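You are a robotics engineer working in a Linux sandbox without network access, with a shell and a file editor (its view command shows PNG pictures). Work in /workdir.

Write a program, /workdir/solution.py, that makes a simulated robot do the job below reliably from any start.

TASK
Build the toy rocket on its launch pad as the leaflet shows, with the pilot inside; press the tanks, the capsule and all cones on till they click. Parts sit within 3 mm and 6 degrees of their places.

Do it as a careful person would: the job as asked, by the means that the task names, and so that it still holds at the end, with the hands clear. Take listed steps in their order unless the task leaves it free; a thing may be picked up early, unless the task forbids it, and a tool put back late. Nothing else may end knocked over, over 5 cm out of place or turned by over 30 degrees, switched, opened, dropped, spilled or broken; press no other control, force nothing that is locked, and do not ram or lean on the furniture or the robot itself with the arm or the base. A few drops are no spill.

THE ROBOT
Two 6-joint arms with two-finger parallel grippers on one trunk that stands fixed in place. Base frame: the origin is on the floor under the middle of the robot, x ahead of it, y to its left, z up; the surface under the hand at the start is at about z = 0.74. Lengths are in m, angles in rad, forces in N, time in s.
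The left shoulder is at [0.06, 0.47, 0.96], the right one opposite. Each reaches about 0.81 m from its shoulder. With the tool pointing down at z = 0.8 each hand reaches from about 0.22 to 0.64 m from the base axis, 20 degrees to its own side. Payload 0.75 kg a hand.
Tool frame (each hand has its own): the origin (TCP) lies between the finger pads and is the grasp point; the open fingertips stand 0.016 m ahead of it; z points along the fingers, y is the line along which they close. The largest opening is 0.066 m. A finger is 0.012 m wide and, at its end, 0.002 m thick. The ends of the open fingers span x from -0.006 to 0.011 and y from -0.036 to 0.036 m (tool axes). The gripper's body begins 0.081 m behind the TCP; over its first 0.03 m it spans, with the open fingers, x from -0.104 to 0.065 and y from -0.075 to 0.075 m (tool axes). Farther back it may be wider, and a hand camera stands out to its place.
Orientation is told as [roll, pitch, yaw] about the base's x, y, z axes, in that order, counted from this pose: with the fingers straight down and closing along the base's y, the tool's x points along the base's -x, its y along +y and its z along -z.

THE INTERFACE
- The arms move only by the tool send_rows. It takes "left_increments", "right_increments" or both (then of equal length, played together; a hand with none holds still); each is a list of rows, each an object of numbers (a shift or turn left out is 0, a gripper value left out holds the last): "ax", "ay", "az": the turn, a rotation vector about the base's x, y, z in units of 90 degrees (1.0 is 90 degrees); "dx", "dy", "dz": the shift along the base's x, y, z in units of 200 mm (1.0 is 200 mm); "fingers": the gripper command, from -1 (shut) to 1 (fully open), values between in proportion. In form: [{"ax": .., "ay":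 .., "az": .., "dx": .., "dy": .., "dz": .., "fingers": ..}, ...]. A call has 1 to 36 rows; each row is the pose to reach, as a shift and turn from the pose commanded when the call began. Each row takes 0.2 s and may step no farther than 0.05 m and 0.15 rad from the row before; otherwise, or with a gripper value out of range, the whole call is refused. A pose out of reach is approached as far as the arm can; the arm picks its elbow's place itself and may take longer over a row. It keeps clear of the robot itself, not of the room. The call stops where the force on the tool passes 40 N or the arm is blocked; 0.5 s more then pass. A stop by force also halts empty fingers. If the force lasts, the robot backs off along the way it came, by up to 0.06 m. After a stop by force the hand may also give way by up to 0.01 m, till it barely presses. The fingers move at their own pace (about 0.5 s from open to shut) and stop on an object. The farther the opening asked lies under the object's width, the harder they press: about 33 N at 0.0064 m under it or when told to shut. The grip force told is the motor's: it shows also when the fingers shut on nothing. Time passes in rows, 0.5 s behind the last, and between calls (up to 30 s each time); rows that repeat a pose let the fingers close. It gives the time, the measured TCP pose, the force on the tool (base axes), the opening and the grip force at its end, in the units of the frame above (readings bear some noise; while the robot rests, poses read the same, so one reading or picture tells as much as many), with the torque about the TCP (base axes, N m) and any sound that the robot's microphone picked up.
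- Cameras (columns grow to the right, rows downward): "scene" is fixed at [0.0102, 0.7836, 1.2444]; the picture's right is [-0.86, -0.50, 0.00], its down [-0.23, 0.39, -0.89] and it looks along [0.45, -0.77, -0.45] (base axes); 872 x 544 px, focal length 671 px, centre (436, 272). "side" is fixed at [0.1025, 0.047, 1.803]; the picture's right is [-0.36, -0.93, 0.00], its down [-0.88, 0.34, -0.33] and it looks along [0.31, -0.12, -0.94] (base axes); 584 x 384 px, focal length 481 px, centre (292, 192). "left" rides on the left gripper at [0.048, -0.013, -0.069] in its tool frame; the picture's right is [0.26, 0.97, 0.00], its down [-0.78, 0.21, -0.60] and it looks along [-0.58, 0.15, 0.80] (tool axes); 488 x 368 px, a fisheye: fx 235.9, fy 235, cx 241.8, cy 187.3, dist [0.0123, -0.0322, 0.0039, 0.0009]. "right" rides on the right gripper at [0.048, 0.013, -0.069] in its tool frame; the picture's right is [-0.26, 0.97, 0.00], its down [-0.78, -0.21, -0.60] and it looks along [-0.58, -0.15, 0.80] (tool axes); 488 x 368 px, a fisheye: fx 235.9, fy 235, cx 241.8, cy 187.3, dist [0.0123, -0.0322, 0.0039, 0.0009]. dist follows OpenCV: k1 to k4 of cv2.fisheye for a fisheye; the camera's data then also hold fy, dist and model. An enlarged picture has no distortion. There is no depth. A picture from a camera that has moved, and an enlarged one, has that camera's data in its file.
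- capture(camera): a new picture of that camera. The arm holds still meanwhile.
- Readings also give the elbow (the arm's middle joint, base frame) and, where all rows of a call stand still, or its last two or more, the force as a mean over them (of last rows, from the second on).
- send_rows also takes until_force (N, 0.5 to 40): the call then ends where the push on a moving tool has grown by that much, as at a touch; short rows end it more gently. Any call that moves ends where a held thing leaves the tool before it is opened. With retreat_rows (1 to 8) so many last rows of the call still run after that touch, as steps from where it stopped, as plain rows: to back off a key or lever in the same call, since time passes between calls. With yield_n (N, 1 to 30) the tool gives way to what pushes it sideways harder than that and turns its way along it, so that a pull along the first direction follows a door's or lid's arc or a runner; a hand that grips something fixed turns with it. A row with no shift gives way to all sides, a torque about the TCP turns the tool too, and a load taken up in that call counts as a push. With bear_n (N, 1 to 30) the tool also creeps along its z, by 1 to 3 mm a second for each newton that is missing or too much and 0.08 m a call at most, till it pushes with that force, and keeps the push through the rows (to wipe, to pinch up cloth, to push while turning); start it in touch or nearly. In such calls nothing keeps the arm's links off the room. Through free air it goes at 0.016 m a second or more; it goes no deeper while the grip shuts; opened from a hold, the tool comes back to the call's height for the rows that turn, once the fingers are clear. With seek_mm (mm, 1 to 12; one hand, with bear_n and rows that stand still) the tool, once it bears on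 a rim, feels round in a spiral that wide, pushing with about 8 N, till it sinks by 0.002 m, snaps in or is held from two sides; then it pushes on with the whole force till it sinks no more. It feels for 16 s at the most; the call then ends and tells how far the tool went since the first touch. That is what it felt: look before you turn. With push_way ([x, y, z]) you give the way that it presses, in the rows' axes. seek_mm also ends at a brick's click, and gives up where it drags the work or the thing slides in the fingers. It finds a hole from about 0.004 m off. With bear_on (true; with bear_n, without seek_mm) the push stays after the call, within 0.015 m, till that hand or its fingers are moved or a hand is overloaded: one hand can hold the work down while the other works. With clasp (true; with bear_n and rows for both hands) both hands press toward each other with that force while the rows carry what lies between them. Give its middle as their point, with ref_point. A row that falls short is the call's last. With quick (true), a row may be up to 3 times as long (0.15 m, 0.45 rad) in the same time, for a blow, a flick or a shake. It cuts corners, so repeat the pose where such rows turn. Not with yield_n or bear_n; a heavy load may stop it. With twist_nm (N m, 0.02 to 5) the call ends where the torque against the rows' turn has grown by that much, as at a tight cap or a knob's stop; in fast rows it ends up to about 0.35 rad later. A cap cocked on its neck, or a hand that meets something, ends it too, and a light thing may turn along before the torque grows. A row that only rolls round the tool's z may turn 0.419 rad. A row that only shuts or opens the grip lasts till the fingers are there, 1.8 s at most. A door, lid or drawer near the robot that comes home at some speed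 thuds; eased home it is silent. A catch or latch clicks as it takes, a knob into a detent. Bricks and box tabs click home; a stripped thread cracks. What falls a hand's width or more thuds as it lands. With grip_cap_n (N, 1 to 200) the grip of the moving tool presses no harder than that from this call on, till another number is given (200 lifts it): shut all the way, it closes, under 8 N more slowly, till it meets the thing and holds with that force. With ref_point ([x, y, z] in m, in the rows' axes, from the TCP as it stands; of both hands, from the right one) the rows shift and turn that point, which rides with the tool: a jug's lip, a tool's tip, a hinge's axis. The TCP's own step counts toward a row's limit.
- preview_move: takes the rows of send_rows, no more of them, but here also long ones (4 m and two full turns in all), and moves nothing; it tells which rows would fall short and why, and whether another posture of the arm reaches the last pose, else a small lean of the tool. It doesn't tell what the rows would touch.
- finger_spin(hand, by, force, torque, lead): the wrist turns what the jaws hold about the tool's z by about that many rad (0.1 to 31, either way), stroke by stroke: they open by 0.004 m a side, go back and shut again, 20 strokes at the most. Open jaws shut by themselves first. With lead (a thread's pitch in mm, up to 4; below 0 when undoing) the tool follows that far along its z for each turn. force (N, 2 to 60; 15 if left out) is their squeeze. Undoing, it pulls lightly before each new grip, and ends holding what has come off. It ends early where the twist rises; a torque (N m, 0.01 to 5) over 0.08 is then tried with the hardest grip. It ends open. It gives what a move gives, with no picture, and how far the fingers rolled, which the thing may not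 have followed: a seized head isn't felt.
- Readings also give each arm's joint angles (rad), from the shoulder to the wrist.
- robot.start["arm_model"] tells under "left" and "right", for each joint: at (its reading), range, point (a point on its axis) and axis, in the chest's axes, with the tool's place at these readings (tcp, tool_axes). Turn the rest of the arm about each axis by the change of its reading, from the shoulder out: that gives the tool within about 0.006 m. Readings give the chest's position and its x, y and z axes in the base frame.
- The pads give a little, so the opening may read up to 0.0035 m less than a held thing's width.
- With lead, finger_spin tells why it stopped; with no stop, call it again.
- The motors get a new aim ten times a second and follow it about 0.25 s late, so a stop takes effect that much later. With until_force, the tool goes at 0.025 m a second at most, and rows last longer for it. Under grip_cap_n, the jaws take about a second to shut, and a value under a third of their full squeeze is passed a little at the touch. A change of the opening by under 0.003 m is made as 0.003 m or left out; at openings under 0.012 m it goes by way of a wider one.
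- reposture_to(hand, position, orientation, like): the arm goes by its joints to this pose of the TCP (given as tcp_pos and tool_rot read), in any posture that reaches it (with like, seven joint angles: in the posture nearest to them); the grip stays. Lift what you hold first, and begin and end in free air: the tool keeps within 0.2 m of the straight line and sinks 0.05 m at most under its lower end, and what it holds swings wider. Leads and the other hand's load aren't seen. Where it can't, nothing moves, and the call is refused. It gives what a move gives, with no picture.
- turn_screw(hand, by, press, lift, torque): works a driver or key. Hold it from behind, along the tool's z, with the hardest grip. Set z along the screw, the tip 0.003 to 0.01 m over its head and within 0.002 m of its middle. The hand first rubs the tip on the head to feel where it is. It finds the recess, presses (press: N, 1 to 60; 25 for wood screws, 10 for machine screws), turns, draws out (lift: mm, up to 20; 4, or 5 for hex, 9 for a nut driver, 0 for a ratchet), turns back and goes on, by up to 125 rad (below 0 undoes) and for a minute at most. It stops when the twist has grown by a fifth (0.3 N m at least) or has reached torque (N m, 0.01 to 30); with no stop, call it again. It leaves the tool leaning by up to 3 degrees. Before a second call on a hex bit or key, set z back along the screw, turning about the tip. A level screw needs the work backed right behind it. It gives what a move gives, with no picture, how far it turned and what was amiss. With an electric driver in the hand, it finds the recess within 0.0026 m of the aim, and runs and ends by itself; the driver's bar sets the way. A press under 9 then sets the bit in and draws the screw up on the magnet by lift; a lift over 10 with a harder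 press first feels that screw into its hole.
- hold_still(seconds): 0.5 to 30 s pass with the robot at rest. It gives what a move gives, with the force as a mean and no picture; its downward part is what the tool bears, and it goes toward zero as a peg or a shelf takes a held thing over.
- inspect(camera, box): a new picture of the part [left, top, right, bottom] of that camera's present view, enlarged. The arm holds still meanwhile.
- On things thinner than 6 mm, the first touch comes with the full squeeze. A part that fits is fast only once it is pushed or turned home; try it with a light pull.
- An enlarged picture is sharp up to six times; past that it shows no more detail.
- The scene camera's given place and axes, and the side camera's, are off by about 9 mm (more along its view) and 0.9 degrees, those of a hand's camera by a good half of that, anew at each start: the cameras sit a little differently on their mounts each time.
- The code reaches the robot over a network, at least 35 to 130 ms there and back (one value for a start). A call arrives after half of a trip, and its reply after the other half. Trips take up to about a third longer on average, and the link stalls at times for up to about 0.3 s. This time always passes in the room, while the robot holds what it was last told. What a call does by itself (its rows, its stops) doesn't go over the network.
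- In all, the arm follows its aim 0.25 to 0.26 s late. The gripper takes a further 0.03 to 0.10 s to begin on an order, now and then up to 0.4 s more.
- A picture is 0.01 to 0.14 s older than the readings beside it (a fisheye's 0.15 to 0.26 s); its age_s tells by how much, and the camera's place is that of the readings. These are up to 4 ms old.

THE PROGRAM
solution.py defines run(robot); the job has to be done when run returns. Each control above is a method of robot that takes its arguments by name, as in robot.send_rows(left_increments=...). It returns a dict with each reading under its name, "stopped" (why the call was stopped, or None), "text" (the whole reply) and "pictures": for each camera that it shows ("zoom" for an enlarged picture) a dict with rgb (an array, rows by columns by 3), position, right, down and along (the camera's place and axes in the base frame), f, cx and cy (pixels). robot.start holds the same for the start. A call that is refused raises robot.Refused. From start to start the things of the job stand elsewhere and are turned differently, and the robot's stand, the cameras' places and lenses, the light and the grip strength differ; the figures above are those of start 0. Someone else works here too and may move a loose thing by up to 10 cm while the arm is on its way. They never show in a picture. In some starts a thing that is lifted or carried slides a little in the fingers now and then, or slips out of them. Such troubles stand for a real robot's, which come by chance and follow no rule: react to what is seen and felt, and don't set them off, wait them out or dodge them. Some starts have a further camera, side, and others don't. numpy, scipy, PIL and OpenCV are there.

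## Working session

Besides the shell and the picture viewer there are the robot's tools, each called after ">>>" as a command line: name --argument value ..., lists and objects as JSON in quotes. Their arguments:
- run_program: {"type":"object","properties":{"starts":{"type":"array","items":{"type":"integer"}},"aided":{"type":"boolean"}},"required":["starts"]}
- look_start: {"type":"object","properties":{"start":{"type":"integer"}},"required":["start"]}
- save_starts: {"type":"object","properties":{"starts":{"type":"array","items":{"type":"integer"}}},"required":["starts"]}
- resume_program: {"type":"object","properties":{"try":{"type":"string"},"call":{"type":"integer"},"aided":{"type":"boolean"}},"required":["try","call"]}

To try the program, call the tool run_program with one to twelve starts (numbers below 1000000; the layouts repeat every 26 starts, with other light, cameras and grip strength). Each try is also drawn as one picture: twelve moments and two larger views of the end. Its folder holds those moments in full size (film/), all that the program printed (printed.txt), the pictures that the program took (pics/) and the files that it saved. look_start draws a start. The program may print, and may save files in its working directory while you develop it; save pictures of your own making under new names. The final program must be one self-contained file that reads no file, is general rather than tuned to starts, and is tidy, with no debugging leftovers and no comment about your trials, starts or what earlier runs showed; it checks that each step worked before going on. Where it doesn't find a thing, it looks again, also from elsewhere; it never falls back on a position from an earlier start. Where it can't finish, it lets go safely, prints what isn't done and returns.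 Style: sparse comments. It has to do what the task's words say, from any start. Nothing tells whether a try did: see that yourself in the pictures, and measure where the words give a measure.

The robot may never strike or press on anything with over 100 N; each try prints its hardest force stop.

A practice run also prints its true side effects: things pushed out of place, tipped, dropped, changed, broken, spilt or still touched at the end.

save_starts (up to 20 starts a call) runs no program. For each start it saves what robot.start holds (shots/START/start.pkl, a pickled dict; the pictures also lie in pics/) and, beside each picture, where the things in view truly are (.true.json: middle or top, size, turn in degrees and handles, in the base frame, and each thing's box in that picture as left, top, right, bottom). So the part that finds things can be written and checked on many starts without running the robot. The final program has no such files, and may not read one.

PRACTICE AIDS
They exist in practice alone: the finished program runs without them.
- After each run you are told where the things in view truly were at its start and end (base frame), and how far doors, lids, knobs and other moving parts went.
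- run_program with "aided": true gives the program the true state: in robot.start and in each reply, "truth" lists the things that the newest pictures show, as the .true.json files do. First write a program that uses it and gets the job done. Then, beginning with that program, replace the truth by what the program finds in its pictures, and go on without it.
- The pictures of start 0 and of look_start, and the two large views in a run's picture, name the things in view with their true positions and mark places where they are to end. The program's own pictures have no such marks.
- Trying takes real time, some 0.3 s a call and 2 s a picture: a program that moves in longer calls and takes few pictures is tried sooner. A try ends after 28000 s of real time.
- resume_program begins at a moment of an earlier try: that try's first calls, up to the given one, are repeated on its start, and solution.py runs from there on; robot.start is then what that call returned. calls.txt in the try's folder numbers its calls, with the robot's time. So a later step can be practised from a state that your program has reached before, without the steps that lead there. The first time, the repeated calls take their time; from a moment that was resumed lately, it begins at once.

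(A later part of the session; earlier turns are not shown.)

```bash
cd /workdir; cat src/f_search.py src/g_plan.py
```

```text
# ---------------------------------------------------------------- finding things

def corners(shape, T):
    return apply(T, shape.corners)


def balance(view):
    """The gain that makes the grey table in this view neutral and of a usual brightness."""
    rgb = view.rgb[:view.size[1] // 2].reshape(-1, 3) + 1
    tone = rgb.mean(1)
    rgb = rgb[(tone > 0.6 * np.percentile(tone, 80)) & (np.ptp(rgb, axis=1) < 0.3 * tone) & (tone < 245)]
    return 140 / np.median(rgb, 0) if len(rgb) > 500 else 1.0


def on_plane(view, uv, z):
    """Where the rays of these pixels meet the level z."""
    rays = view.rays(np.atleast_2d(uv)) @ view.pose[:3, :3].T
    return view.pose[:3, 3] + rays * ((z - view.pose[2, 3]) / np.minimum(rays[:, 2], -0.05))[:, None]


def fit(view, shape, T, stiffness, others=(), reaches=(16, 8, 4, 3), start=None):
    """A body believed at T, fitted to one view; all poses are in the base frame."""
    return Fit(shape, T if start is None else start, [(view, view.C, [view.hand, *others])], T, stiffness, reaches)


def locate(view, shape, T, reach, stiffness, others=(), tries=2):
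    """Like fit, for a body that may lie as much as reach (m) off T."""
    seen = view.C @ T
    hidden = [(s, view.C @ P) for s, P in (view.hand, *others)]
    starts = [view.pose @ pose(R) @ seen for R in best_shifts(view, shape, seen, hidden, reach / norm(seen[:3, 3]), tries)]
    fits = [fit(view, shape, pose(T[:3, :3], S[:3, 3]), stiffness, others, start=S) for S in starts]
    return max(fits or [fit(view, shape, T, stiffness, others)], key=lambda f: f.score)


def spot_pad(view):
    """Where the largest yellow patch of a whole picture lies, if it has the pad's size."""
    yellow = cv2.morphologyEx((view.tint(YELLOW) > 0.5).astype(np.uint8), cv2.MORPH_OPEN, np.ones((3, 3)))
    _, labels, stats, _ = cv2.connectedComponentsWithStats(yellow)
    for label in 1 + np.argsort(-stats[1:, cv2.CC_STAT_AREA])[:3]:
        v, u = np.nonzero(labels == label)
        (x, y), r = cv2.minEnclosingCircle(on_plane(view, np.c_[u, v], TABLE + 0.016)[:, :2].astype(np.float32))
        if 0.055 < r < 0.13 and len(u) > 300:
            return upright([x, y, TABLE])
    return None


def turned_pad(view, T):
    """The bare pad near T, however it is turned: one fit for each way that its pegs may lie."""
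    pad = SHAPES["pad"]
    guesses = [T @ spun(k * 15 * DEG) for k in range(4)]
    T = max((locate(view, pad, S, 0.025, spread(S, 0.02, 0.04, 0.15), (), 1) for S in guesses), key=lambda f: f.score).T
    return [fit(view, pad, T @ spun(k * 60 * DEG), spread(T, 0.01, 0.04, 0.05)) for k in range(3)]


def find_fingers(arm, views):
    """Finds the open fingertips in the camera's frame. Only they stay dark in all the views."""
    view = View({**views[0].picture, "rgb": np.max([v.picture["rgb"] for v in views], 0)}, arm.gain)
    shape, T = fingers(views[0].width), inv(arm.mount)
    sight, fits = unit(apply(T, FINGERTIP)), []
    for depth in np.arange(-15, 16, 5) * MM:
        S = shifted(T, depth * sight)
        for R in best_shifts(view, shape, S, [], 0.2):
            start = shifted(S, (R - np.eye(3)) @ apply(S, FINGERTIP))
            fits.append(Fit(shape, start, [(view, np.eye(4), [])], T, spread(T, 0.008, 0.007, 0.007), (16, 8, 4, 3)))

    def both(f):
        return min(f.share((f.points[:, 2] > -0.02) & (side * f.points[:, 1] > 0) & (f.weight == 1)) for side in (-1, 1))

    best = max(fits, key=both)
    if both(best) < 0.4:
        raise Trouble(f"the {arm.side} camera does not show its fingers")
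    arm.seen_tip = apply(best.T, FINGERTIP)
    arm.flaws[6:9] -= arm.tip_offset(arm.flaws)
    return best


def finger_mask(view):
    """The pixels that the hand's own fingers may cover."""
    v, u = np.mgrid[2:view.size[1]:4, 2:view.size[0]:4]
    shape, T = view.hand
    depth = cast([(shape, view.C @ T)], view.rays(np.c_[u.ravel(), v.ravel()]))[0].reshape(u.shape)
    mask = cv2.dilate(np.isfinite(depth).astype(np.uint8), np.ones((3, 3)))
    return cv2.resize(mask, tuple(view.size), interpolation=cv2.INTER_NEAREST) > 0


class Survey:
    """Whole pictures taken from several sides, read on a grid that lies over the table."""

    LOW, STEP, CELL, SIZE = np.array([0.0, -0.765]), 0.003, 15, (315, 510)

    def __init__(self, views):
        self.views = views
        v, u = np.mgrid[:views[0].size[1], :views[0].size[0]]
        self.clear = [view.inside(np.dstack([u, v]), 3) & ~finger_mask(view) for view in views]

    @classmethod
    def point(cls, i, j, z):
        return np.stack(np.broadcast_arrays(cls.LOW[0] + cls.STEP * i, cls.LOW[1] + cls.STEP * j, z), -1)

    @classmethod
    def grid(cls, z):
        return cls.point(*np.indices(cls.SIZE), z)

    @classmethod
    def index(cls, P):
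        ij = np.round((np.asarray(P)[..., :2] - cls.LOW) / cls.STEP).astype(int)
        return tuple(np.moveaxis(np.clip(ij, 0, np.array(cls.SIZE) - 1), -1, 0))

    def pixels(self, k, uv):
        u, v = np.moveaxis(np.clip(np.round(uv), 0, self.views[k].size - 1).astype(int), -1, 0)
        return v, u

    def tinted(self, colour, z, slack=1):
        """For each grid point at height z, the share of the views seeing it that show this colour there."""
        P, shown, seen = self.grid(z).reshape(-1, 3), 0.0, 0.0
        for k, view in enumerate(self.views):
            X = apply(view.C, P)
            at = self.pixels(k, view.project(X))
            clear = self.clear[k][at] & (np.linalg.norm(X, axis=1) < 0.55)
            tint = cv2.dilate(view.tint(colour) * self.clear[k], np.ones((slack, slack)))
            shown, seen = shown + tint[at] * clear, seen + clear
        return (shown / np.maximum(seen, 1.5)).reshape(self.SIZE)

    def match(self, k, shape, T, shifts):
        """How well the outline at T, moved by each shift, meets edges of its colours in view k; how much is seen."""
        view = self.views[k]
        line = Outline(view, shape, view.C @ T, (), 4.0)
        i = np.flatnonzero(line.strong)
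        if len(i) < 10:
            return 0.0, 0.0
        i = i[np.linspace(0, len(i) - 1, min(len(i), 48)).astype(int)]
        uv = view.project(apply(view.C, (apply(T, line.points[i]) + shifts[:, None]).reshape(-1, 3)))
        a, b = (self.pixels(k, uv.reshape(len(shifts), -1, 2) + s * line.normal[i]) for s in (-2.0, 2.0))
        contrast = np.linalg.norm(view.rgb[a] - view.rgb[b], axis=2) / ((view.rgb[a] + view.rgb[b]).mean(2) / 2 + 40)
        fits = view.colours[(*a, line.sides[0, i])] / 255 ** 2 * view.colours[(*b, line.sides[1, i])]
        clear = self.clear[k][a] & self.clear[k][b]
        return (contrast / (contrast + 0.2) * fits * clear).mean(1), clear.mean(1)

    def find(self, shape, colour, stances, region, count):
        """The best (score, pose) pairs within a region of the grid. Stances are poses about the origin."""
        n, found = self.CELL, []

        def cells(grid):
            return grid.reshape(-1, n, self.SIZE[1] // n, n).max((1, 3))

        height = apply(stances[0], shape.middle)[2]
        likely = cells(cv2.dilate(self.tinted(colour, TABLE + height, 7), np.ones((7, 7))) * region) > 0.5
        shifts = self.point(*np.mgrid[:n, :n], 0.0).reshape(-1, 3) - self.point(n // 2, n // 2, 0.0)
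        for stance in stances:
            score, seen = np.zeros((2, len(self.views), *self.SIZE), np.float32)
            for i, j in np.argwhere(likely) * n:
                T = shifted(stance, self.point(i + n // 2, j + n // 2, TABLE + 0.004))
                for k in range(len(self.views)):
                    for grid, value in zip((score, seen), self.match(k, shape, T, shifts)):
                        grid[k, i:i + n, j:j + n] = np.resize(value, (n, n))
            score, seen = (sum(cv2.dilate(g, np.ones((3, 3))) + g for g in grids) for grids in (score, seen))
            total = score / (seen + 1) * region
            likely &= cells(total) >= np.sort(cells(total), None)[-6 * count]
            for _ in range(count):
                i, j = np.unravel_index(total.argmax(), total.shape)
                found.append((float(total[i, j]), shifted(stance, self.point(i, j, TABLE + 0.005))))
                total[max(i - 6, 0):i + 7, max(j - 6, 0):j + 7] = 0
        return sorted(found, key=lambda f: -f[0])


def find_notch(grey, region):
    """The corner of the cut-out at the table's far left, in which a higher bench stands."""
    template = np.zeros((81, 81), np.float32)
    template[34:, 34:], template[40:, 40:], template[46:, 46:] = 1, -1, 0
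    score = cv2.filter2D(np.float32(grey - 0.5), -1, template / np.abs(template).sum()) * region
    if score.max() < 0.15:
        raise Trouble("the table's far left corner does not show")
    return Survey.point(*np.unravel_index(score.argmax(), score.shape), 0.0)[:2] - Survey.STEP / 2


# ---------------------------------------------------------------- planning

ALL_ROUND = np.arange(24) * 15 * DEG
HOLDER = Shape(slab([(-2, 0), (-2, 20), (9, 20), (9, 0)], 7, GREY), slab([(23, 0), (23, 12), (43, 12), (43, 0)], 8, GREY))


class Kind:
    """How a kind of part is found, held and put on. Lengths are given in mm."""

    def __init__(self, name, side, colour, grip, width, entry, click=False, turns=0, ways=ALL_ROUND, stances=1):
        self.name, self.side, self.colour, self.shape = name, side, colour, SHAPES[name]
        self.grip, self.width, self.entry, self.click = np.array(grip) * MM, width * MM, entry * MM, click
        self.opening = min(OPEN, self.width + 0.022)
        self.top = self.shape.corners[:, 2].max()
        self.round, self.ways = not turns, ways
        self.yaws = np.arange(turns) * 2 * np.pi / turns if turns else ALL_ROUND
        self.stances = [spun(k * 2 * np.pi / max(turns, 1) / stances) for k in range(stances)]

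    def grasp(self, tilt, way):
        """The tool's pose in the part's frame."""
        return pointing(self.grip, tilt, way) @ pose(None, -FINGERTIP)


def fan(middles, half):
    return np.array([m + d for m in middles for d in range(-half, half + 1, 15)]) * DEG


KINDS = {kind.name: kind for kind in (
    Kind("pad", None, YELLOW, (0, 0, 44), 16, 0, turns=2, ways=fan((0, 90, 180, 270), 0)),
    Kind("bell", "left", BLACK, (0, 0, 16), 34, 41),
    Kind("tail", "left", WHITE, (0, 0, 24), 52, 21, turns=4, ways=fan((0, 90, 180, 270), 15), stances=3),
    Kind("fin", "right", RED, (17, 0, 43), 4, 40, turns=1, ways=fan((180,), 0), stances=12),
    Kind("fuel", "left", ORANGE, (0, 0, 22), 52, 10, True),
    Kind("booster", "right", WHITE, (0, 0, 111), 12, 14),
    Kind("yoke", "right", BLACK, (0, 0, 4), 52, 16, turns=2, ways=fan((0, 180), 30), stances=12),
    Kind("cone", "right", RED, (0, 0, 8), 26, 9, True),
    Kind("oxygen", "left", WHITE, (0, 0, 17), 52, 10, True),
    Kind("adapter", "left", BLACK, (0, 0, 8), 52, 10, True),
    Kind("capsule", "left", BLUE, (0, 0, 13), 38, 10, True),
    Kind("pilot", "left", GREEN, (0, 0, 25), 13, 22),
    Kind("nose", "left", RED, (0, 0, 8), 38, 19, True))}
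TAIL_ON_PAD = Kind("pad", None, YELLOW, (0, 0, 68), 52, 0, turns=2, ways=fan((0, 90, 180, 270), 0))
TAIL_ON_PAD.top = 0.09
KINDS["yoke"].stances = [raised(T, 0.015) for T in KINDS["yoke"].stances]


def seat(z, x=0.0, yaw=0.0):
    return spun(yaw * DEG) @ pose(None, (x * MM, 0, z * MM))


# The leaflet's steps, each with its seats in the pad's frame.
STEPS = [("bell", [seat(16)]), ("tail", [seat(36)]), ("fin", [seat(18, 17, a) for a in (45, 135, 225, 315)]),
         ("fuel", [seat(80)]), ("booster", [seat(16, 41), seat(16, -41)]), ("yoke", [seat(120)]),
         ("cone", [seat(126, 41), seat(126, -41)]), ("oxygen", [seat(126)]), ("adapter", [seat(158)]),
         ("capsule", [seat(178)]), ("pilot", [seat(191)]), ("nose", [seat(204)])]


def disc(radius):
    n = int(round(radius / Survey.STEP))
    return (np.hypot(*np.mgrid[-n:n + 1, -n:n + 1]) <= n + 0.3).astype(np.uint8)


def hand_points(width):
    """Points on the outside of the fingers, the camera and the gripper's body, in the tool's frame."""
    tips = [(x, side * (width / MM / 2 + y), z) for z in (16, 8, -2, -14, -28, -42, -56) for side in (-1, 1)
            for x in np.linspace(-2 - 0.34 * (16 - z), 9 + 0.2 * (16 - z), 3) for y in (1, min(2 + 0.43 * (16 - z), 25))]
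    body = [(x, y, -81) for x in np.linspace(-104, 65, 13) for y in np.linspace(-75, 75, 11)]
    back = [(65, y, z) for y in np.linspace(-75, 75, 11) for z in (-111, -150)]
    camera = [(x, y, -64) for x in (35, 48, 61) for y in (-26, -13, 0, 13, 26)]
    return np.array(tips + body + back + camera) * MM


class Terrain:
    """A height map of the table with these (shape, pose) bodies on it."""

    MARGINS = ((0, 0, 12), (3, 0, 5), (6, 1, 2), (12, 3, 0.7), (21, 6, 0.3))

    def __init__(self, floor, wall, bodies):
        self.height, self.wall = floor.astype(np.float32), wall
        for shape, T in bodies:
            i, j = Survey.index(corners(shape, T))
            box = np.s_[i.min():i.max() + 1, j.min():j.max() + 1]
            eye = T[:3, 3] + 5 * UP
            P = Survey.point(*np.mgrid[box], T[2, 3])
            rays = unit(P.reshape(-1, 3) - eye)
            z = eye[2] + rays[:, 2] * cast([(shape, shifted(T, -eye))], rays)[0]
            self.height[box] = np.maximum(self.height[box], z.reshape(P.shape[:2]))
        self.grown = [(cv2.dilate(self.height, disc(r * MM)) + up * MM, weight) for r, up, weight in self.MARGINS]

    def crowding(self, P):
        """The cost of having these points so near to things."""
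        at = Survey.index(P)
        cost = sum(weight * norm(np.clip((height[at] - P[:, 2]) / 0.005, 0, 1)) for height, weight in self.grown)
        return cost + (max(self.wall + 0.04 - P[:, 1].min(), 0) / 0.005) ** 2

    def highest(self, a, b, radius):
        """The highest point within radius of the line from a to b."""
        band = np.zeros(Survey.SIZE, np.uint8)
        ends = [tuple(int(k) for k in Survey.index(p)[::-1]) for p in (a, b)]
        cv2.line(band, *ends, 1, int(2 * radius / Survey.STEP))
        return float(self.height[band > 0].max())


def strain(arm, T):
    """The cost of a tool pose near full stretch, a straight wrist or a joint's end."""
    chain, q = arm.chain, arm.joints(T)
    spare = np.minimum(q - chain.limits[:, 0], chain.limits[:, 1] - q).min()
    excess = [(norm(T[:3, 3] - chain.hand * T[:3, 2] - chain.shoulder) - 0.54) / 0.015,
              (35 * DEG - q[4]) / (7 * DEG), (0.15 - spare) / 0.04]
    return norm(np.maximum(excess, 0)) ** 2 + 0.25 * (q[3] ** 2 + q[5] ** 2)


def effort(arm, T, rise, terrain, points):
    """The cost of working at the tool pose T and from rise above it."""
    return max(strain(arm, T), strain(arm, shifted(T, rise * UP))) + terrain.crowding(apply(T, points))


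def best_seat(arm, kind, place, hold, terrain):
    """The cost and the best turn of a part about its seat, when it lies at hold in the tool's frame."""
    points = hand_points(min(kind.opening, kind.width + 0.012))
    return min((effort(arm, place @ spun(yaw) @ inv(hold), kind.entry + 0.02, terrain, points), yaw) for yaw in kind.yaws)


def best_grasp(arm, kind, T, place, terrain):
    """The cost and the best grasp for taking the part at T to its place."""
    points, options = hand_points(kind.opening), []
    for tilt in np.arange(0, 51, 7) * DEG:
        putting = None
        for way in kind.ways:
            G = kind.grasp(tilt, way)
            if putting is None or not kind.round:
                putting = best_seat(arm, kind, place, inv(G), terrain)[0]
            cost = effort(arm, T @ G, 0.05, terrain, points) + 1.5 * putting + ((tilt - 20 * DEG) / (15 * DEG)) ** 2
            options.append((cost, G))
    return min(options, key=lambda o: o[0])
```

```bash
cd /workdir; cat src/h_job.py
```

```text
# ---------------------------------------------------------------- the job

STATION = np.array([0.39, -0.02])
BENCH_HEIGHT, STAND_HEIGHT, TABLE_LENGTH = 0.125, 0.14, 1.02
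TABLE_VIEWS = ((-0.10, 0.10, 0.95, 15, -20), (-0.14, 0.32, 0.99, 5, 0), (-0.02, 0.38, 0.98, 15, -65),
               (-0.06, 0.22, 0.98, 10, 45))


class Part:
    def __init__(self, kind, T):
        self.kind, self.shape, self.T = kind, kind.shape, T
        self.hold, self.arm, self.lost = None, None, False

    def doubt(self, shift, tilt):
        return spread(self.T, shift, tilt, 0.01 if self.kind.round else tilt)


def sideways(d, T):
    """The part of a shift that lies across the z of T."""
    return d[:3] - T[:3, 2] * (d[:3] @ T[:3, 2])


class Job:
    def __init__(self, robot):
        self.arms = {side: Arm(robot, side) for side in ("left", "right")}
        self.floor, self.wall = np.full(Survey.SIZE, TABLE), -np.inf
        self.pad, self.origin, self.free = None, None, None
        self.loose, self.fixtures, self.built, self.marks = [], [], [], []

    # ---- the scene

    def rocket(self):
        return Shape(Placed(SHAPES["pad"], np.eye(4)), *(Placed(kind.shape, T) for kind, T in self.built))

    def bodies(self, without=None):
        parts = [(p.shape, p.T) for p in self.loose if p is not without and p.hold is None]
        return parts + ([] if self.pad is None or without is self.pad else [(self.rocket(), self.pad.T)])

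    def terrain(self, without=None):
        return Terrain(self.floor, self.wall, self.bodies(without) + self.fixtures)

    def neighbours(self, part):
        return [(s, T) for s, T in self.bodies(part) if norm(T[:2, 3] - part.T[:2, 3]) < 0.13]

    def over(self, arm, goal, part=None):
        """Two poses that lead the hand and what it holds over everything to above the goal."""
        here = arm.tool()
        hang = 0.02
        if part is not None and part.hold is not None:
            hang = max(hang, *(T[2, 3] - corners(part.shape, T @ part.hold)[:, 2].min() for T in (here, goal)))
        z = self.terrain().highest(here[:3, 3], goal[:3, 3], 0.11) + hang + 0.04
        return [shifted(T, max(z - T[2, 3], 0.0) * UP) for T in (here, goal)]

    def park(self, arm):
        home = pointing([0.3, 0.33 * arm.sign, 1.03], 10 * DEG, 0)
        if norm(gap(home, arm.tool())[:3]) > 0.05:
            arm.move(*self.over(arm, home), home, width=OPEN)
        if arm.adrift:
            arm.reset(arm.joints(home))

    def use(self, side):
        """The arm of this side, with the other one out of its way."""
        self.park(self.arms["left" if side == "right" else "right"])
        return self.arms[side]

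    # ---- finding things

    def tour(self, arm, middle):
        """Pictures of this arm's half of the table, and enlarged ones of the pad where it shows."""
        views, zooms = [], []
        for x, y, z, tilt, yaw in TABLE_VIEWS:
            T = pointing([middle[0] + x, middle[1] + y * arm.sign, z], tilt * DEG, yaw * DEG * arm.sign)
            arm.move(*self.over(arm, T), width=OPEN)
            self.glance(arm, views, zooms)
        return views, zooms

    def glance(self, arm, views, zooms):
        views.append(arm.look())
        guess = spot_pad(views[-1])
        if guess is not None and not self.built:
            zooms.append((arm.look(corners(SHAPES["pad"], guess), 15), guess))
        return guess

    def explore(self):
        """Looks over the table with both hands and calibrates the arms on the pad."""
        views, zooms = {}, []
        for arm in self.arms.values():
            arm.reset(arm.joints(pointing([0.3, 0.33 * arm.sign, 1.03], 10 * DEG, 0)))
        for arm in self.arms.values():
            views[arm], guess = [], None
            for x, y in ((0.36, 0.14), (0.42, 0.05), (0.3, 0.05)):
                arm.move(pointing([x, y * arm.sign, 1.02], 8 * DEG, -10 * DEG * arm.sign), width=OPEN)
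                arm.gain = arm.gain * balance(arm.look())
                guess = self.glance(arm, views[arm], zooms)
                if guess is not None:
                    break
            if guess is None:
                raise Trouble("the launch pad is not in sight")
            more = self.tour(arm, guess[:3, 3])
            views[arm] += more[0]
            zooms += more[1]
            self.park(arm)
            find_fingers(arm, views[arm])
        self.sight_pad(zooms)
        for arm in views:
            views[arm] = [arm.placed(view) for view in views[arm]]
        self.map_floor(Survey(sum(views.values(), [])))
        for arm in views:
            self.search(arm, Survey(views[arm]))

    def sight_pad(self, zooms):
        fits = [(view, turned_pad(view.arm.placed(view), guess)) for view, guess in zooms]
        fits = [(view, ways) for view, ways in fits if max(f.score for f in ways) > 0.55 and ways[0].count > 120]
        if len({view.arm for view, _ in fits}) < 2:
            raise Trouble("the launch pad does not show clearly")

        def like(ways, T):
            return max(ways, key=lambda f: abs(f.T[:3, 0] @ T[:3, 0]))

        T = max((f.T for f in max(fits, key=lambda v: v[1][0].score * v[1][0].count)[1]),
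                key=lambda T: sum(like(ways, T).score for _, ways in fits))
        mark = Landmark(T)
        for view, ways in fits:
            found = like(ways, T)
            if found.T[:3, 0] @ T[:3, 0] < 0:
                found.T = found.T @ spun(np.pi)
            mark.add(view, found)
        self.marks = [mark]
        calibrate(list(self.arms.values()), self.marks)
        if np.mean(np.array(mark.misses()) < 0.004) < 0.6:
            raise Trouble("the views of the launch pad do not agree")
        self.pad = Part(KINDS["pad"], mark.T)
        self.origin = mark.T[:3, 3]

    def map_floor(self, survey):
        """Marks the boards, their pegs, the leaflet and the furniture, and where the table is bare."""
        wood, grey = (survey.tinted(colour, TABLE + 0.005) for colour in (WOOD, WHITE))
        boards = cv2.morphologyEx((wood > 0.5).astype(np.uint8), cv2.MORPH_OPEN, disc(0.006))
        boards = cv2.morphologyEx(boards, cv2.MORPH_CLOSE, disc(0.024)) > 0
        X, Y, _ = np.moveaxis(Survey.grid(0.0), -1, 0)
        x, y = X - self.origin[0], Y - self.origin[1]
        notch = find_notch(grey, (np.abs(x - 0.12) < 0.15) & (np.abs(y - 0.43) < 0.12))
        bench = BENCH_HEIGHT * ((X > notch[0] - 0.006) & (Y > notch[1] - 0.003))
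        leaflet = np.clip(2 * (x - 0.115), 0, 0.26) * (np.abs(y) < 0.25)
        pegs = boards * (0.006 + 0.006 * (grey > 0.75))
        self.floor = TABLE + np.maximum.reduce([pegs, leaflet, bench, STAND_HEIGHT * (X < 0.17)])
        self.wall = notch[1] - TABLE_LENGTH
        self.free = (self.floor <= TABLE) & ((grey > 0.4) | (np.hypot(x, y) < 0.1))

    def wanted(self, kind):
        """How many parts of this kind are not on the rocket yet."""
        return len(dict(STEPS)[kind.name]) - sum(k is kind for k, _ in self.built)

    def search(self, arm, survey):
        """Finds the loose parts on this arm's side; each spot goes to the kind that fits it best."""
        x, y, _ = np.moveaxis(Survey.grid(0.0) - self.origin, -1, 0)
        region = (np.abs(x + 0.04) < 0.25) & (np.abs(y * arm.sign - 0.29) < 0.27)
        region &= np.linalg.norm(Survey.grid(0.0)[..., :2] - self.pad.T[:2, 3], axis=-1) > 0.075
        kinds = [k for k in KINDS.values() if k.side == arm.side and self.wanted(k)]
        hits = []
        for kind in kinds:
            found = survey.find(kind.shape, kind.colour, kind.stances, region, self.wanted(kind) + 3)
            best = max(found[0][0], 0.4)
            hits += [(score * (score / best) ** 2, Part(kind, T)) for score, T in found if score > 0.2]
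        parts = []
        for _, part in sorted(hits, key=lambda h: -h[0]):
            middle = apply(part.T, part.shape.middle)
            if (sum(p.kind is part.kind for p in parts) < self.wanted(part.kind)
                    and all(norm((apply(p.T, p.shape.middle) - middle)[:2]) > 0.021 for p in parts)):
                parts.append(part)
        for part in parts:
            views = [(view, view.C, [view.hand]) for view in survey.views]
            part.T = Fit(part.shape, part.T, views, part.T, part.doubt(0.005, 0.12), (5, 4, 3)).T
        self.loose = [p for p in self.loose if p.kind.side != arm.side] + parts
        self.fixtures = self.fixtures or [(HOLDER, p.T) for p in parts if p.kind.name == "fin"]

    def look_again(self, arm):
        self.search(arm, Survey(self.tour(arm, self.origin)[0]))

    def sight(self, arm, part, reach):
        """Looks closely at a part that rests within reach of its known place and returns how far off it was."""
        shape = self.rocket() if part is self.pad else part.shape
        around = corners(shape, part.T)
        view = arm.look(np.vstack([around + d for d in np.r_[np.eye(3), -np.eye(3)] * reach]))
        others = self.neighbours(part)
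        found = locate(view, shape, part.T, reach, part.doubt(reach, 0.15), others)
        if found.score < 0.7 and reach > 0.005:
            turns = ([0.3 * level(a) for a in np.arange(6) * np.pi / 3] if part.kind.round
                     else [a * UP for a in (-0.35, -0.17, 0.17, 0.35)])
            guesses = [turned(part.T, turn, shape.middle) for turn in turns]
            found = max([found] + [locate(view, shape, T, reach, part.doubt(reach, 0.15), others, 1) for T in guesses],
                        key=lambda f: f.score)
        if found.score < 0.45:
            part.lost = True
            raise Trouble(f"the {part.kind.name} is not where it was")
        if not part.kind.round and lean(found.T) < 5 * DEG:
            T = turned(found.T, rvec(swing(found.T[:3, 2], UP)), shape.middle)
            found = fit(view, shape, T, spread(T, 0.004, 0.003, 0.05), others, (6, 3))
        moved, part.T = norm(gap(found.T, part.T)[:3]), found.T
        return moved

    # ---- taking

    def take(self, arm, part, plan):
        """Grips a part. plan() gives the grasp for the part's present pose."""
        kind, grasp = part.kind, plan()
        rise = max(kind.top - kind.grip[2], 0.012) + 0.025
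        for attempt in range(4):
            above = raised(part.T, rise) @ grasp
            far = norm(gap(above, arm.tool()) * [1, 1, 0, 0.05, 0.05, 0.05]) > 0.02
            arm.settle(above, self.over(arm, above) if far else (), width=kind.opening)
            self.sight(arm, part, 0.008 if attempt else 0.02)
            grasp = grasp if attempt else plan()
            miss = gap(raised(part.T, rise) @ grasp, arm.tool())
            if norm(miss[:3]) < 0.005 and norm(miss[3:]) < 5 * DEG:
                break
        for attempt in range(4):
            arm.settle(part.T @ grasp)
            self.sight(arm, part, 0.004)
            miss = inv(part.T @ grasp) @ arm.tool()
            if np.abs(apply(miss, FINGERTIP) - FINGERTIP).max() < 0.0018:
                break
        hold = inv(arm.tool()) @ part.T
        arm.grip(0.0)
        if abs(arm.width + 0.0015 - kind.width) > 0.005:
            arm.grip(kind.opening)
            raise Trouble(f"the fingers did not close on the {kind.name}")
        part.hold, part.arm = shifted(hold, [0, -apply(hold, kind.grip)[1], 0]), arm

    def let_go(self, arm, part):
        """Eases off, opens the fingers and draws them up."""
        arm.play([arm.q + 0.5 * arm.lag])
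        arm.grip(min(OPEN, part.kind.width + 0.014))
        part.hold = None
        arm.creep((part.kind.top - part.kind.grip[2] + 0.04) * UP)

    # ---- the pad

    def station(self):
        """The bare spot from which both arms can work best, and the pad's turn there."""
        room = self.free & (self.terrain(self.pad).height <= TABLE + 0.001)
        room = cv2.erode(room.astype(np.uint8), disc(0.084)) > 0
        room[Survey.index(self.pad.T[:3, 3])] = True
        spots = Survey.grid(TABLE)[room]
        spot = spots[np.linalg.norm(spots[:, :2] - STATION, axis=1).argmin()]
        return upright(spot, heading(spot - self.arms["right"].chain.shoulder) + np.pi / 2)

    def move_pad(self, goal, period):
        """Brings the pad to a pose, by as many grips of its post or of the tail as that takes."""
        pad = self.pad
        pad.kind = kind = KINDS["pad"] if not self.built else TAIL_ON_PAD
        for _ in range(6):
            terrain, points = self.terrain(pad), hand_points(kind.opening)
            way = (goal[:3, 3] - pad.T[:3, 3]) * [1, 1, 0]
            turn = wrap(heading(goal[:3, 0]) - heading(pad.T[:3, 0]), period)
            if norm(way) < 0.015 and abs(turn) < 7 * DEG:
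                return
            options = []
            for arm in self.arms.values():
                for grasp in (kind.grasp(tilt * DEG, w) for tilt in range(10, 55, 8) for w in kind.ways):
                    first = effort(arm, pad.T @ grasp, 0.04, terrain, points)
                    for s, t in itertools.product((1, 0.6), (1, 0.5, 0)) if first < 40 else ():
                        path = [shifted(pad.T, k * s * way) @ spun(k * t * turn) for k in np.arange(1, 7) / 6]
                        cost = max(effort(arm, T @ grasp, 0.04, terrain, points) for T in path[1::2])
                        left = 60 * (1 - s) * norm(way) + 3 * (1 - t) * abs(turn) + 3 * (s * t < 1)
                        options.append((first + cost + left, arm, grasp, path))
            _, arm, grasp, path = min(options, key=lambda o: o[0])
            self.take(self.use(arm.side), pad, lambda: grasp)
            lift = terrain.highest(pad.T[:3, 3], path[-1][:3, 3], 0.075) - TABLE
            lift = lift + 0.035 if lift > 0.002 and not self.built else 0.006
            carried = [shifted(T, lift * UP) @ inv(pad.hold) for T in (pad.T, *path)]
            arm.move(*carried, shifted(carried[-1], -(lift + 0.004) * UP))
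            pad.T = upright(path[-1][:3, 3], heading(path[-1][:3, 0]))
            self.let_go(arm, pad)
            self.sight(arm, pad, 0.02)

    # ---- putting on

    def around(self, part, place):
        """Points that span a part on its seat and what lies under it."""
        return apply(self.pad.T @ place, np.vstack([part.shape.corners, np.array(square(35, -25)) * MM]))

    def compare(self, arm, part, place, reach=0.0):
        """Fits the held part and the rocket in one picture; gives the nudge from its seat to the part."""
        rocket, pad = self.rocket(), self.pad
        part.T = arm.tool() @ part.hold
        view = arm.look(np.vstack([corners(part.shape, part.T), self.around(part, place)]), 15)
        for reaches in ((24, 12, 6, 3), (6, 3)):
            held = fit(view, part.shape, part.T, part.doubt(0.002, 0.02), [(rocket, pad.T)], (6, 3))
            if reaches[0] > 6:
                moved = locate(view, part.shape, part.T, 0.008, part.doubt(0.006, 0.15), [(rocket, pad.T)])
                held = moved if moved.score > held.score + 0.03 else held
            part.T = held.T
            if reach:
                base = locate(view, rocket, pad.T, reach, pad.doubt(reach, 0.02), [(part.shape, part.T)])
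            else:
                base = fit(view, rocket, pad.T, pad.doubt(0.003, 0.015), [(part.shape, part.T)], reaches)
            pad.T, reach = base.T, 0.0
        if held.score < 0.35 or base.score < 0.35:
            pad.lost = base.score < 0.35
            raise Trouble(f"the {part.kind.name} and the rocket do not show as they should")
        part.hold = inv(arm.tool()) @ part.T
        return gap(part.T, pad.T @ place)

    def line_up(self, arm, part, place):
        """Brings the held part just over its seat and returns the height that it is at."""
        kind, height = part.kind, part.kind.entry + 0.016
        for attempt in range(8):
            aside = 0.008 * unit(place[:3, 3] * [1, 1, 0]) * (kind.name == "booster" and not attempt)
            goal = self.pad.T @ raised(shifted(place, aside), height) @ inv(part.hold)
            arm.settle(goal, () if attempt else self.over(arm, goal, part))
            miss = self.compare(arm, part, place, 0.0 if attempt else 0.012)
            off, tilt = norm(sideways(miss, self.pad.T)), norm(miss[3:])
            print(f"     line {attempt} {(miss*U6).round(1)}")
            if attempt and off < 0.0003 + 0.0001 * attempt and tilt < (0.8 + 0.2 * attempt) * DEG:
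                break
            height = kind.entry + 0.005
        if off > 0.002 or tilt > 4 * DEG:
            raise Trouble(f"the {kind.name} does not line up")
        return miss[:3] @ self.pad.T[:3, 2]

    def put_on(self, arm, part, place):
        kind, snaps = part.kind, arm.snaps
        place = place @ spun(best_seat(arm, kind, self.pad.T @ place, part.hold, self.terrain())[1])
        for attempt in range(4):
            height = self.line_up(arm, part, place)
            down = -self.pad.T[:3, 2]
            arm.sink((height - kind.entry + 0.006) * down)
            miss = self.compare(arm, part, place)
            height = -miss[:3] @ down
            print(f"     enter {(miss*U6).round(1)} {arm.force}")
            if height < kind.entry - 0.003:
                break
        else:
            raise Trouble(f"the {kind.name} does not go in")
        arm.sink((height + 0.001) * down)
        miss = self.compare(arm, part, place)
        print(f"     down {(miss*U6).round(1)} {arm.force}")
        if kind.click:
            touch, point = arm.q + arm.lag, part.T[:3, 3]
            for force in (8, 14, 20, 26, 32):
                if arm.snaps > snaps:
                    break
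                arm.push(touch, point, force * down)
                print(f"     push {force} {arm.force}")
            arm.play([touch, touch])
            if arm.snaps == snaps:
                print(f"     unsnapped {(self.compare(arm, part, place)*U6).round(1)}")
                raise Trouble(f"the {kind.name} does not click")
        self.let_go(arm, part)
        return place

    def check(self, arm, part, place):
        """Looks how far above its seat a part that was let go has come to rest."""
        rocket, pad = self.rocket(), self.pad
        way = heading(pad.T[:3, 3] - arm.chain.shoulder)
        top = apply(pad.T @ place, part.kind.top * UP)
        spot = pointing(top - 0.045 * level(way), 30 * DEG, way)
        z = max(top[2], self.terrain().highest(top, spot[:3, 3] - 0.05 * level(way), 0.06)) + 0.04
        spot[2, 3] = z
        arm.move(shifted(arm.tool(), max(z + 0.02 - arm.tool()[2, 3], 0) * UP), spot)
        view = arm.look(self.around(part, place), 15)
        base = locate(view, rocket, pad.T, 0.008, pad.doubt(0.008, 0.02), [(part.shape, pad.T @ place)])
        T = base.T @ place
        sliding = spread(T, 0.0003, 0.012, 0.008 if part.kind.round else 0.05)
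        sliding[:3, :3] -= 0.999 * np.outer(T[:3, 2], T[:3, 2]) * sliding[0, 0]
        found = max((fit(view, part.shape, raised(T, z), sliding, [(rocket, base.T)], (10, 5, 3))
                     for z in np.arange(0, part.kind.entry + 0.001, 0.004)), key=lambda f: f.score)
        if min(base.score, found.score) < 0.35:
            pad.lost, part.lost = base.score < 0.35, found.score < 0.35
            raise Trouble(f"the {part.kind.name} is not on the rocket")
        pad.T, part.T = base.T, found.T
        print(f"     check {(gap(found.T,T)*U6).round(1)} {base.score:.2f} {found.score:.2f}")
        return gap(found.T, T)[:3] @ T[:3, 2]

    def facing(self, place):
        """How squarely a fin's slot faces the right shoulder."""
        return unit(self.arms["right"].chain.shoulder - self.pad.T[:3, 3]) @ (self.pad.T @ place)[:3, 0]

    def add(self, kind, seats):
        seats = [T for T in seats if not any(k is kind and norm((T - S)[:3, 3]) < MM for k, S in self.built)]
        part = self.held()
        if part is None and kind.name == "fin" and max(map(self.facing, seats)) < 0.3:
            self.move_pad(self.pad.T @ spun(np.pi), 2 * np.pi)
        place, arm = max(seats, key=self.facing), self.use(kind.side)

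        def plan(part):
            return best_grasp(arm, kind, part.T, self.pad.T @ place, self.terrain(part))

        if part is None:
            if not any(p.kind is kind and not p.lost for p in self.loose):
                self.look_again(arm)
            parts = [p for p in self.loose if p.kind is kind and not p.lost]
            if not parts:
                raise Trouble(f"no {kind.name} is in sight")
            part = min(parts, key=lambda p: plan(p)[0])
            self.take(arm, part, lambda: plan(part)[1])
        place = self.put_on(arm, part, place)
        if self.check(arm, part, place) > 0.004:
            raise Trouble(f"the {kind.name} is not down")
        self.loose.remove(part)
        self.built.append((kind, place))

    # ---- trouble

    def held(self):
        return next((p for p in self.loose if p.hold is not None), None)

    def find_pad(self, arm):
        """Looks for the pad from above, wherever it has got to."""
        rocket, pad = self.rocket(), self.pad
        for x, y in ((-0.12, 0.06), (-0.06, 0.14), (-0.14, -0.02)):
            spot = pointing([pad.T[0, 3] + x, pad.T[1, 3] + y * arm.sign, 1.0], 15 * DEG, -35 * DEG * arm.sign)
            arm.move(*self.over(arm, spot, self.held()))
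            guess = spot_pad(arm.look())
            if guess is None:
                continue
            guess = upright(guess[:3, 3], heading(pad.T[:3, 0]))
            view = arm.look(corners(rocket, guess), 25)
            guesses = [guess @ spun(a * DEG) for a in range(-90, 90, 15)]
            found = max((locate(view, rocket, T, 0.02, spread(T, 0.02, 0.03, 0.15), (), 1) for T in guesses),
                        key=lambda f: f.score)
            print(f"     pad found {found.score:.2f} {(gap(found.T, pad.T)*U6).round()}")
            if found.score > 0.45:
                pad.T, pad.lost = found.T, False
                return
        raise Trouble("the launch pad is not in sight")

    def recover(self):
        """Gets the hands clear and finds out what they still hold."""
        part = self.held()
        if self.pad is not None and self.pad.hold is not None:
            self.pad.T, self.pad.lost = self.pad.arm.tool() @ self.pad.hold, True
            self.pad.arm.grip(min(OPEN, self.pad.kind.width + 0.014))
            self.pad.hold = None
        if part is not None:
            part.arm.grip(0.0)
            if abs(part.arm.width + 0.0015 - part.kind.width) > 0.003:
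                part.hold, part.lost = None, True
                part.arm.grip(part.kind.opening)
        for arm in self.arms.values():
            if arm.tool()[2, 3] < 1.0:
                arm.move(self.over(arm, arm.tool(), self.held())[0])
            if arm.adrift:
                arm.reset(arm.aim)
        if self.pad is not None and self.pad.lost:
            self.find_pad(min(self.arms.values(), key=lambda a: norm(gap(a.tool(), self.pad.T)[:2])))

    def persist(self, step, *arguments):
        """Does a step, and after trouble does it again."""
        for attempt in range(6):
            try:
                if attempt:
                    self.recover()
                return step(*arguments)
            except Trouble as trouble:
                print(f"Trouble: {trouble}.")
                last = trouble
        raise last
```

```bash
cd /workdir; cat dev/main.py dev/dbg.py dev/vis.py last.sh ov.py truth.py; ls runs | tail -30
```

```text
import sys; sys.path.insert(0,'/workdir/dev')
from dbg import *
def run(robot):
    out=sys.stdout; sys.stdout=open('log.txt','w',buffering=1)
    job,fresh=begin(robot); end='ALL DONE'
    try:
        if fresh:
            job.persist(job.explore)
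            print(job.pad.T[:3,3],heading(job.pad.T[:3,0])/DEG,(np.array(job.marks[0].misses())*1e3).round(1))
            print([(p.kind.name,(p.T[:2,3]*1e3).round().astype(int).tolist()) for p in job.loose])
            save(job,'explored')
        if not job.built:
            job.persist(job.move_pad,job.station(),np.pi); print(job.pad.T[:3,3],heading(job.pad.T[:3,0])/DEG); save(job,'pad')
        todo=[(KINDS[n],ss) for n,ss in STEPS for s in ss][len(job.built):]
        for kind,s in todo:
            job.persist(job.add,kind,s); save(job,kind.name)
        for a in job.arms.values(): job.park(a)
    except Exception: end=traceback.format_exc(); print(end); end=end[-120:]
    flush(); sys.stdout=out
    print(len(job.built),'built;',sum(l.startswith('Trouble') for l in open('log.txt')),'troubles;',end)
"""dev only: logging hooks and checkpoints"""
import vis
from vis import *
from wrap import Logged
import traceback,resource
ST={'robot':None,'k':0,'ov':True,'last':{}}
_fit=vis.fit
def fit_(view,shape,T,stiffness,others=(),reaches=(16,8,4,3),start=None):
    f=_fit(view,shape,T,stiffness,others,reaches,start); f.shape=shape; f.others=others
    L=view.__dict__.setdefault('fits',{}); key=id(shape)
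    if key not in L or f.score>L[key].score-0.03 or len(reaches)==2: L[key]=f
    return f
vis.fit=fit_
_look=Arm.look
def flush():
    v=ST.pop('view',None)
    if v is None or not getattr(v,'fits',None) or not ST['ov']: return
    fs=list(v.fits.values()); v.fits={}
    im=draw(v,[(f.shape,v.C@f.T) for f in fs],k=1.5,others=[(v.hand[0],v.C@v.hand[1])])
    cv2.putText(im,f"{v.n} "+' '.join(f'{f.score:.2f}' for f in fs),(5,20),0,0.7,(0,255,255),2)
    os.makedirs('ov',exist_ok=True); cv2.imwrite(f'ov/{v.n:04d}.jpg',im)
    pickle.dump((v.picture|{'rgb':None},v.pose,v.hand[1],v.width,v.arm.gain,[(next((k for k,s in SHAPES.items() if s is f.shape),'rocket'),f.T) for f in fs],[(k.name,T) for k,T in ST['job'].built]),open(f'ov/{v.n:04d}.pkl','wb'))
def look(self,*a,**k):
    flush(); v=_look(self,*a,**k); v.n=self.robot.n; ST['view']=v; return v
Arm.look=look
def save(job,tag):
    robot=ST['robot']; flush()
    keep=[(a.robot,a.lens.colours,a.lens.rgb) for a in job.arms.values()]
    for a in job.arms.values(): a.robot=a.lens.colours=a.lens.rgb=None
    class P(pickle.Pickler):
        def persistent_id(s,o):
            if isinstance(o,Kind): return ('K',o.name)
            if isinstance(o,Shape):
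                for k,v in SHAPES.items():
                    if v is o: return ('S',k)
    P(open(f'ck_{robot.n}.pkl','wb')).dump(job)
    for a,k in zip(job.arms.values(),keep): a.robot,a.lens.colours,a.lens.rgb=k
    print(f'== {tag} call {robot.n} cpu {time.process_time():.0f} wall {time.time()-ST["t0"]:.0f} mem {resource.getrusage(0).ru_maxrss>>10}',flush=True)
def load(f):
    class U(vis._U):
        def persistent_load(s,p): return (KINDS if p[0]=='K' else SHAPES)[p[1]]
    return U(open(f,'rb')).load()
def begin(robot):
    ST['t0']=time.time()
    if 'arm_model' in robot.start and robot.start['clock']==0:
        robot=Logged(robot); job=Job(robot); fresh=True
    else:
        fs=[f for f in glob.glob('/workdir/runs/*/ck_*.pkl') if os.path.getmtime(f)>time.time()-12*3600]
        want=open('/workdir/dev/resume.txt').read().split()
        f=f'/workdir/runs/{want[0]}/ck_{want[1]}.pkl'
        robot=Logged(robot,int(want[1])); job=load(f); fresh=False
        for a in job.arms.values(): a.robot=robot
    ST['robot']=robot; ST['job']=job
    return job,fresh
def reload_view(run,n):
    pic,P,tool,w,gain,fits,built=unpickle(f'/workdir/runs/{run}/ov/{n:04d}.pkl')
    if True:
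        fs=sorted(glob.glob(f'/workdir/runs/{run}/pics/*.json'),key=lambda f:norm(np.array(json.load(open(f))['position'])-pic['position'])+abs(json.load(open(f))['f']-pic['f'])); f=[fs[0][:-4]+'png']
    pic['rgb']=cv2.imread(f[0])[...,::-1].copy(); v=View(pic,gain); v.pose=P; v.C=inv(P); v.hand=(fingers(w),tool); v.width=w
    rocket=Shape(Placed(SHAPES['pad'],np.eye(4)),*(Placed(SHAPES[k],T) for k,T in built))
    return v,dict(fits),rocket

def pack(v): return (v.picture,v.arm.gain,v.pose,v.hand[1],v.width,v.arm.side)
def unpack(p):
    pic,g,P,tool,w,side=p; v=View(pic,g); v.pose=P; v.C=inv(P); v.hand=(fingers(w),tool); v.width=w; v.side=side; return v
_play=Arm.play
def play(self,qs,*a,**k):
    q0=self.q; a0=self.aim
    try: _play(self,qs,*a,**k)
    finally:
        with open('lag.txt','a') as f: print(self.robot.n,self.sign,*np.r_[q0,(qs[-3] if len(qs)>2 else a0),self.aim,self.q,self.force,self.width].round(5),file=f)
Arm.play=play
import os,pickle,sys,time,glob,json
for _p in sorted(glob.glob('/workdir/src/*.py')): exec(compile(open(_p).read(),_p,'exec'))
np.set_printoptions(precision=4,suppress=True,linewidth=200,legacy='1.25')
def draw(view,bodies,k=2,others=(),gamma=0.7):
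    im=cv2.resize(np.clip(255*(view.rgb/255)**gamma,0,255).astype('u1')[...,::-1],None,fx=k,fy=k,interpolation=cv2.INTER_CUBIC).copy()
    for i,(s,T) in enumerate(bodies):
        l=Outline(view,s,T,[b for j,b in enumerate(bodies) if j!=i]+list(others),pixels=5)
        for p,st in zip(l.uv,l.strong):
            cv2.circle(im,tuple(np.round(((p+0.5)*k-0.5)*16).astype(int)),12,(0,255,0) if st else (255,0,255),-1,cv2.LINE_AA,4)
    return im
sys.path.insert(0,'/workdir')
from mont import mont
U6=np.array([1e3]*3+[1/DEG]*3)
class _U(pickle.Unpickler):
    def find_class(s,m,n): return globals()[n] if n in globals() and m in('vis','solution','__main__','program') else super().find_class(m,n)
def unpickle(f): return _U(open(f,'rb')).load()
def review(picture,arm,q,width):
    v=View(picture,arm.gain); v.arm,v.q,v.width=arm,q,width; return arm.placed(v)
d=$(ls -d /workdir/runs/* | sort -V | tail -1); echo $d; date; cut -c1-${2:-220} $d/printed.txt | tail -${1:-60}
import sys,glob,os
from mont import mont
run,a,b=sys.argv[1],int(sys.argv[2]),int(sys.argv[3]); cols=int(sys.argv[4]) if len(sys.argv)>4 else 4
fs=[f for f in sorted(glob.glob(f'/workdir/runs/{run}/ov/*.jpg')) if a<=int(os.path.basename(f)[:4])<=b]
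print(len(fs)); mont(fs,cols,'/workdir/v/'+(sys.argv[5] if len(sys.argv)>5 else 'a')+'.png',min(1,1500/cols/732))
import json,glob,numpy as np
def things(s):
    out=[]
    for f in sorted(glob.glob(f'/workdir/shots/{s}/pics/*.true.json')):
        for t in json.load(open(f))['things']:
            if not any(t['name']==o['name'] and np.allclose(t['centre'],o['centre'],atol=1e-3) for o in out): out.append(t)
    return out
if __name__=='__main__':
    from collections import defaultdict
    D=defaultdict(list)
    for s in range(40):
        for t in things(s): D[t['name']].append((s,t))
    for n,l in D.items():
        c=np.array([t['centre'] for s,t in l])
        print(n,len(l),l[0][1]['size'],'min',c.min(0),'max',c.max(0),'tilts',sorted(set(t['tilt'] for s,t in l)), set(k for s,t in l for k in t))
        print('   yaw',[int(t['yaw']) for s,t in l][:40])
012_start30
012_start5
013_start3
013_start5
014_start3
015_start3
016_start3
017_start3
018_start3
019_start3
020_start3
021_start3
022_start3
023_start3
024_start0
024_start11
024_start24
024_start3
024_start5
024_start9
025_start0
025_start1
025_start10
025_start13
025_start15
025_start2
025_start4
025_start6
025_start7
025_start8
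```

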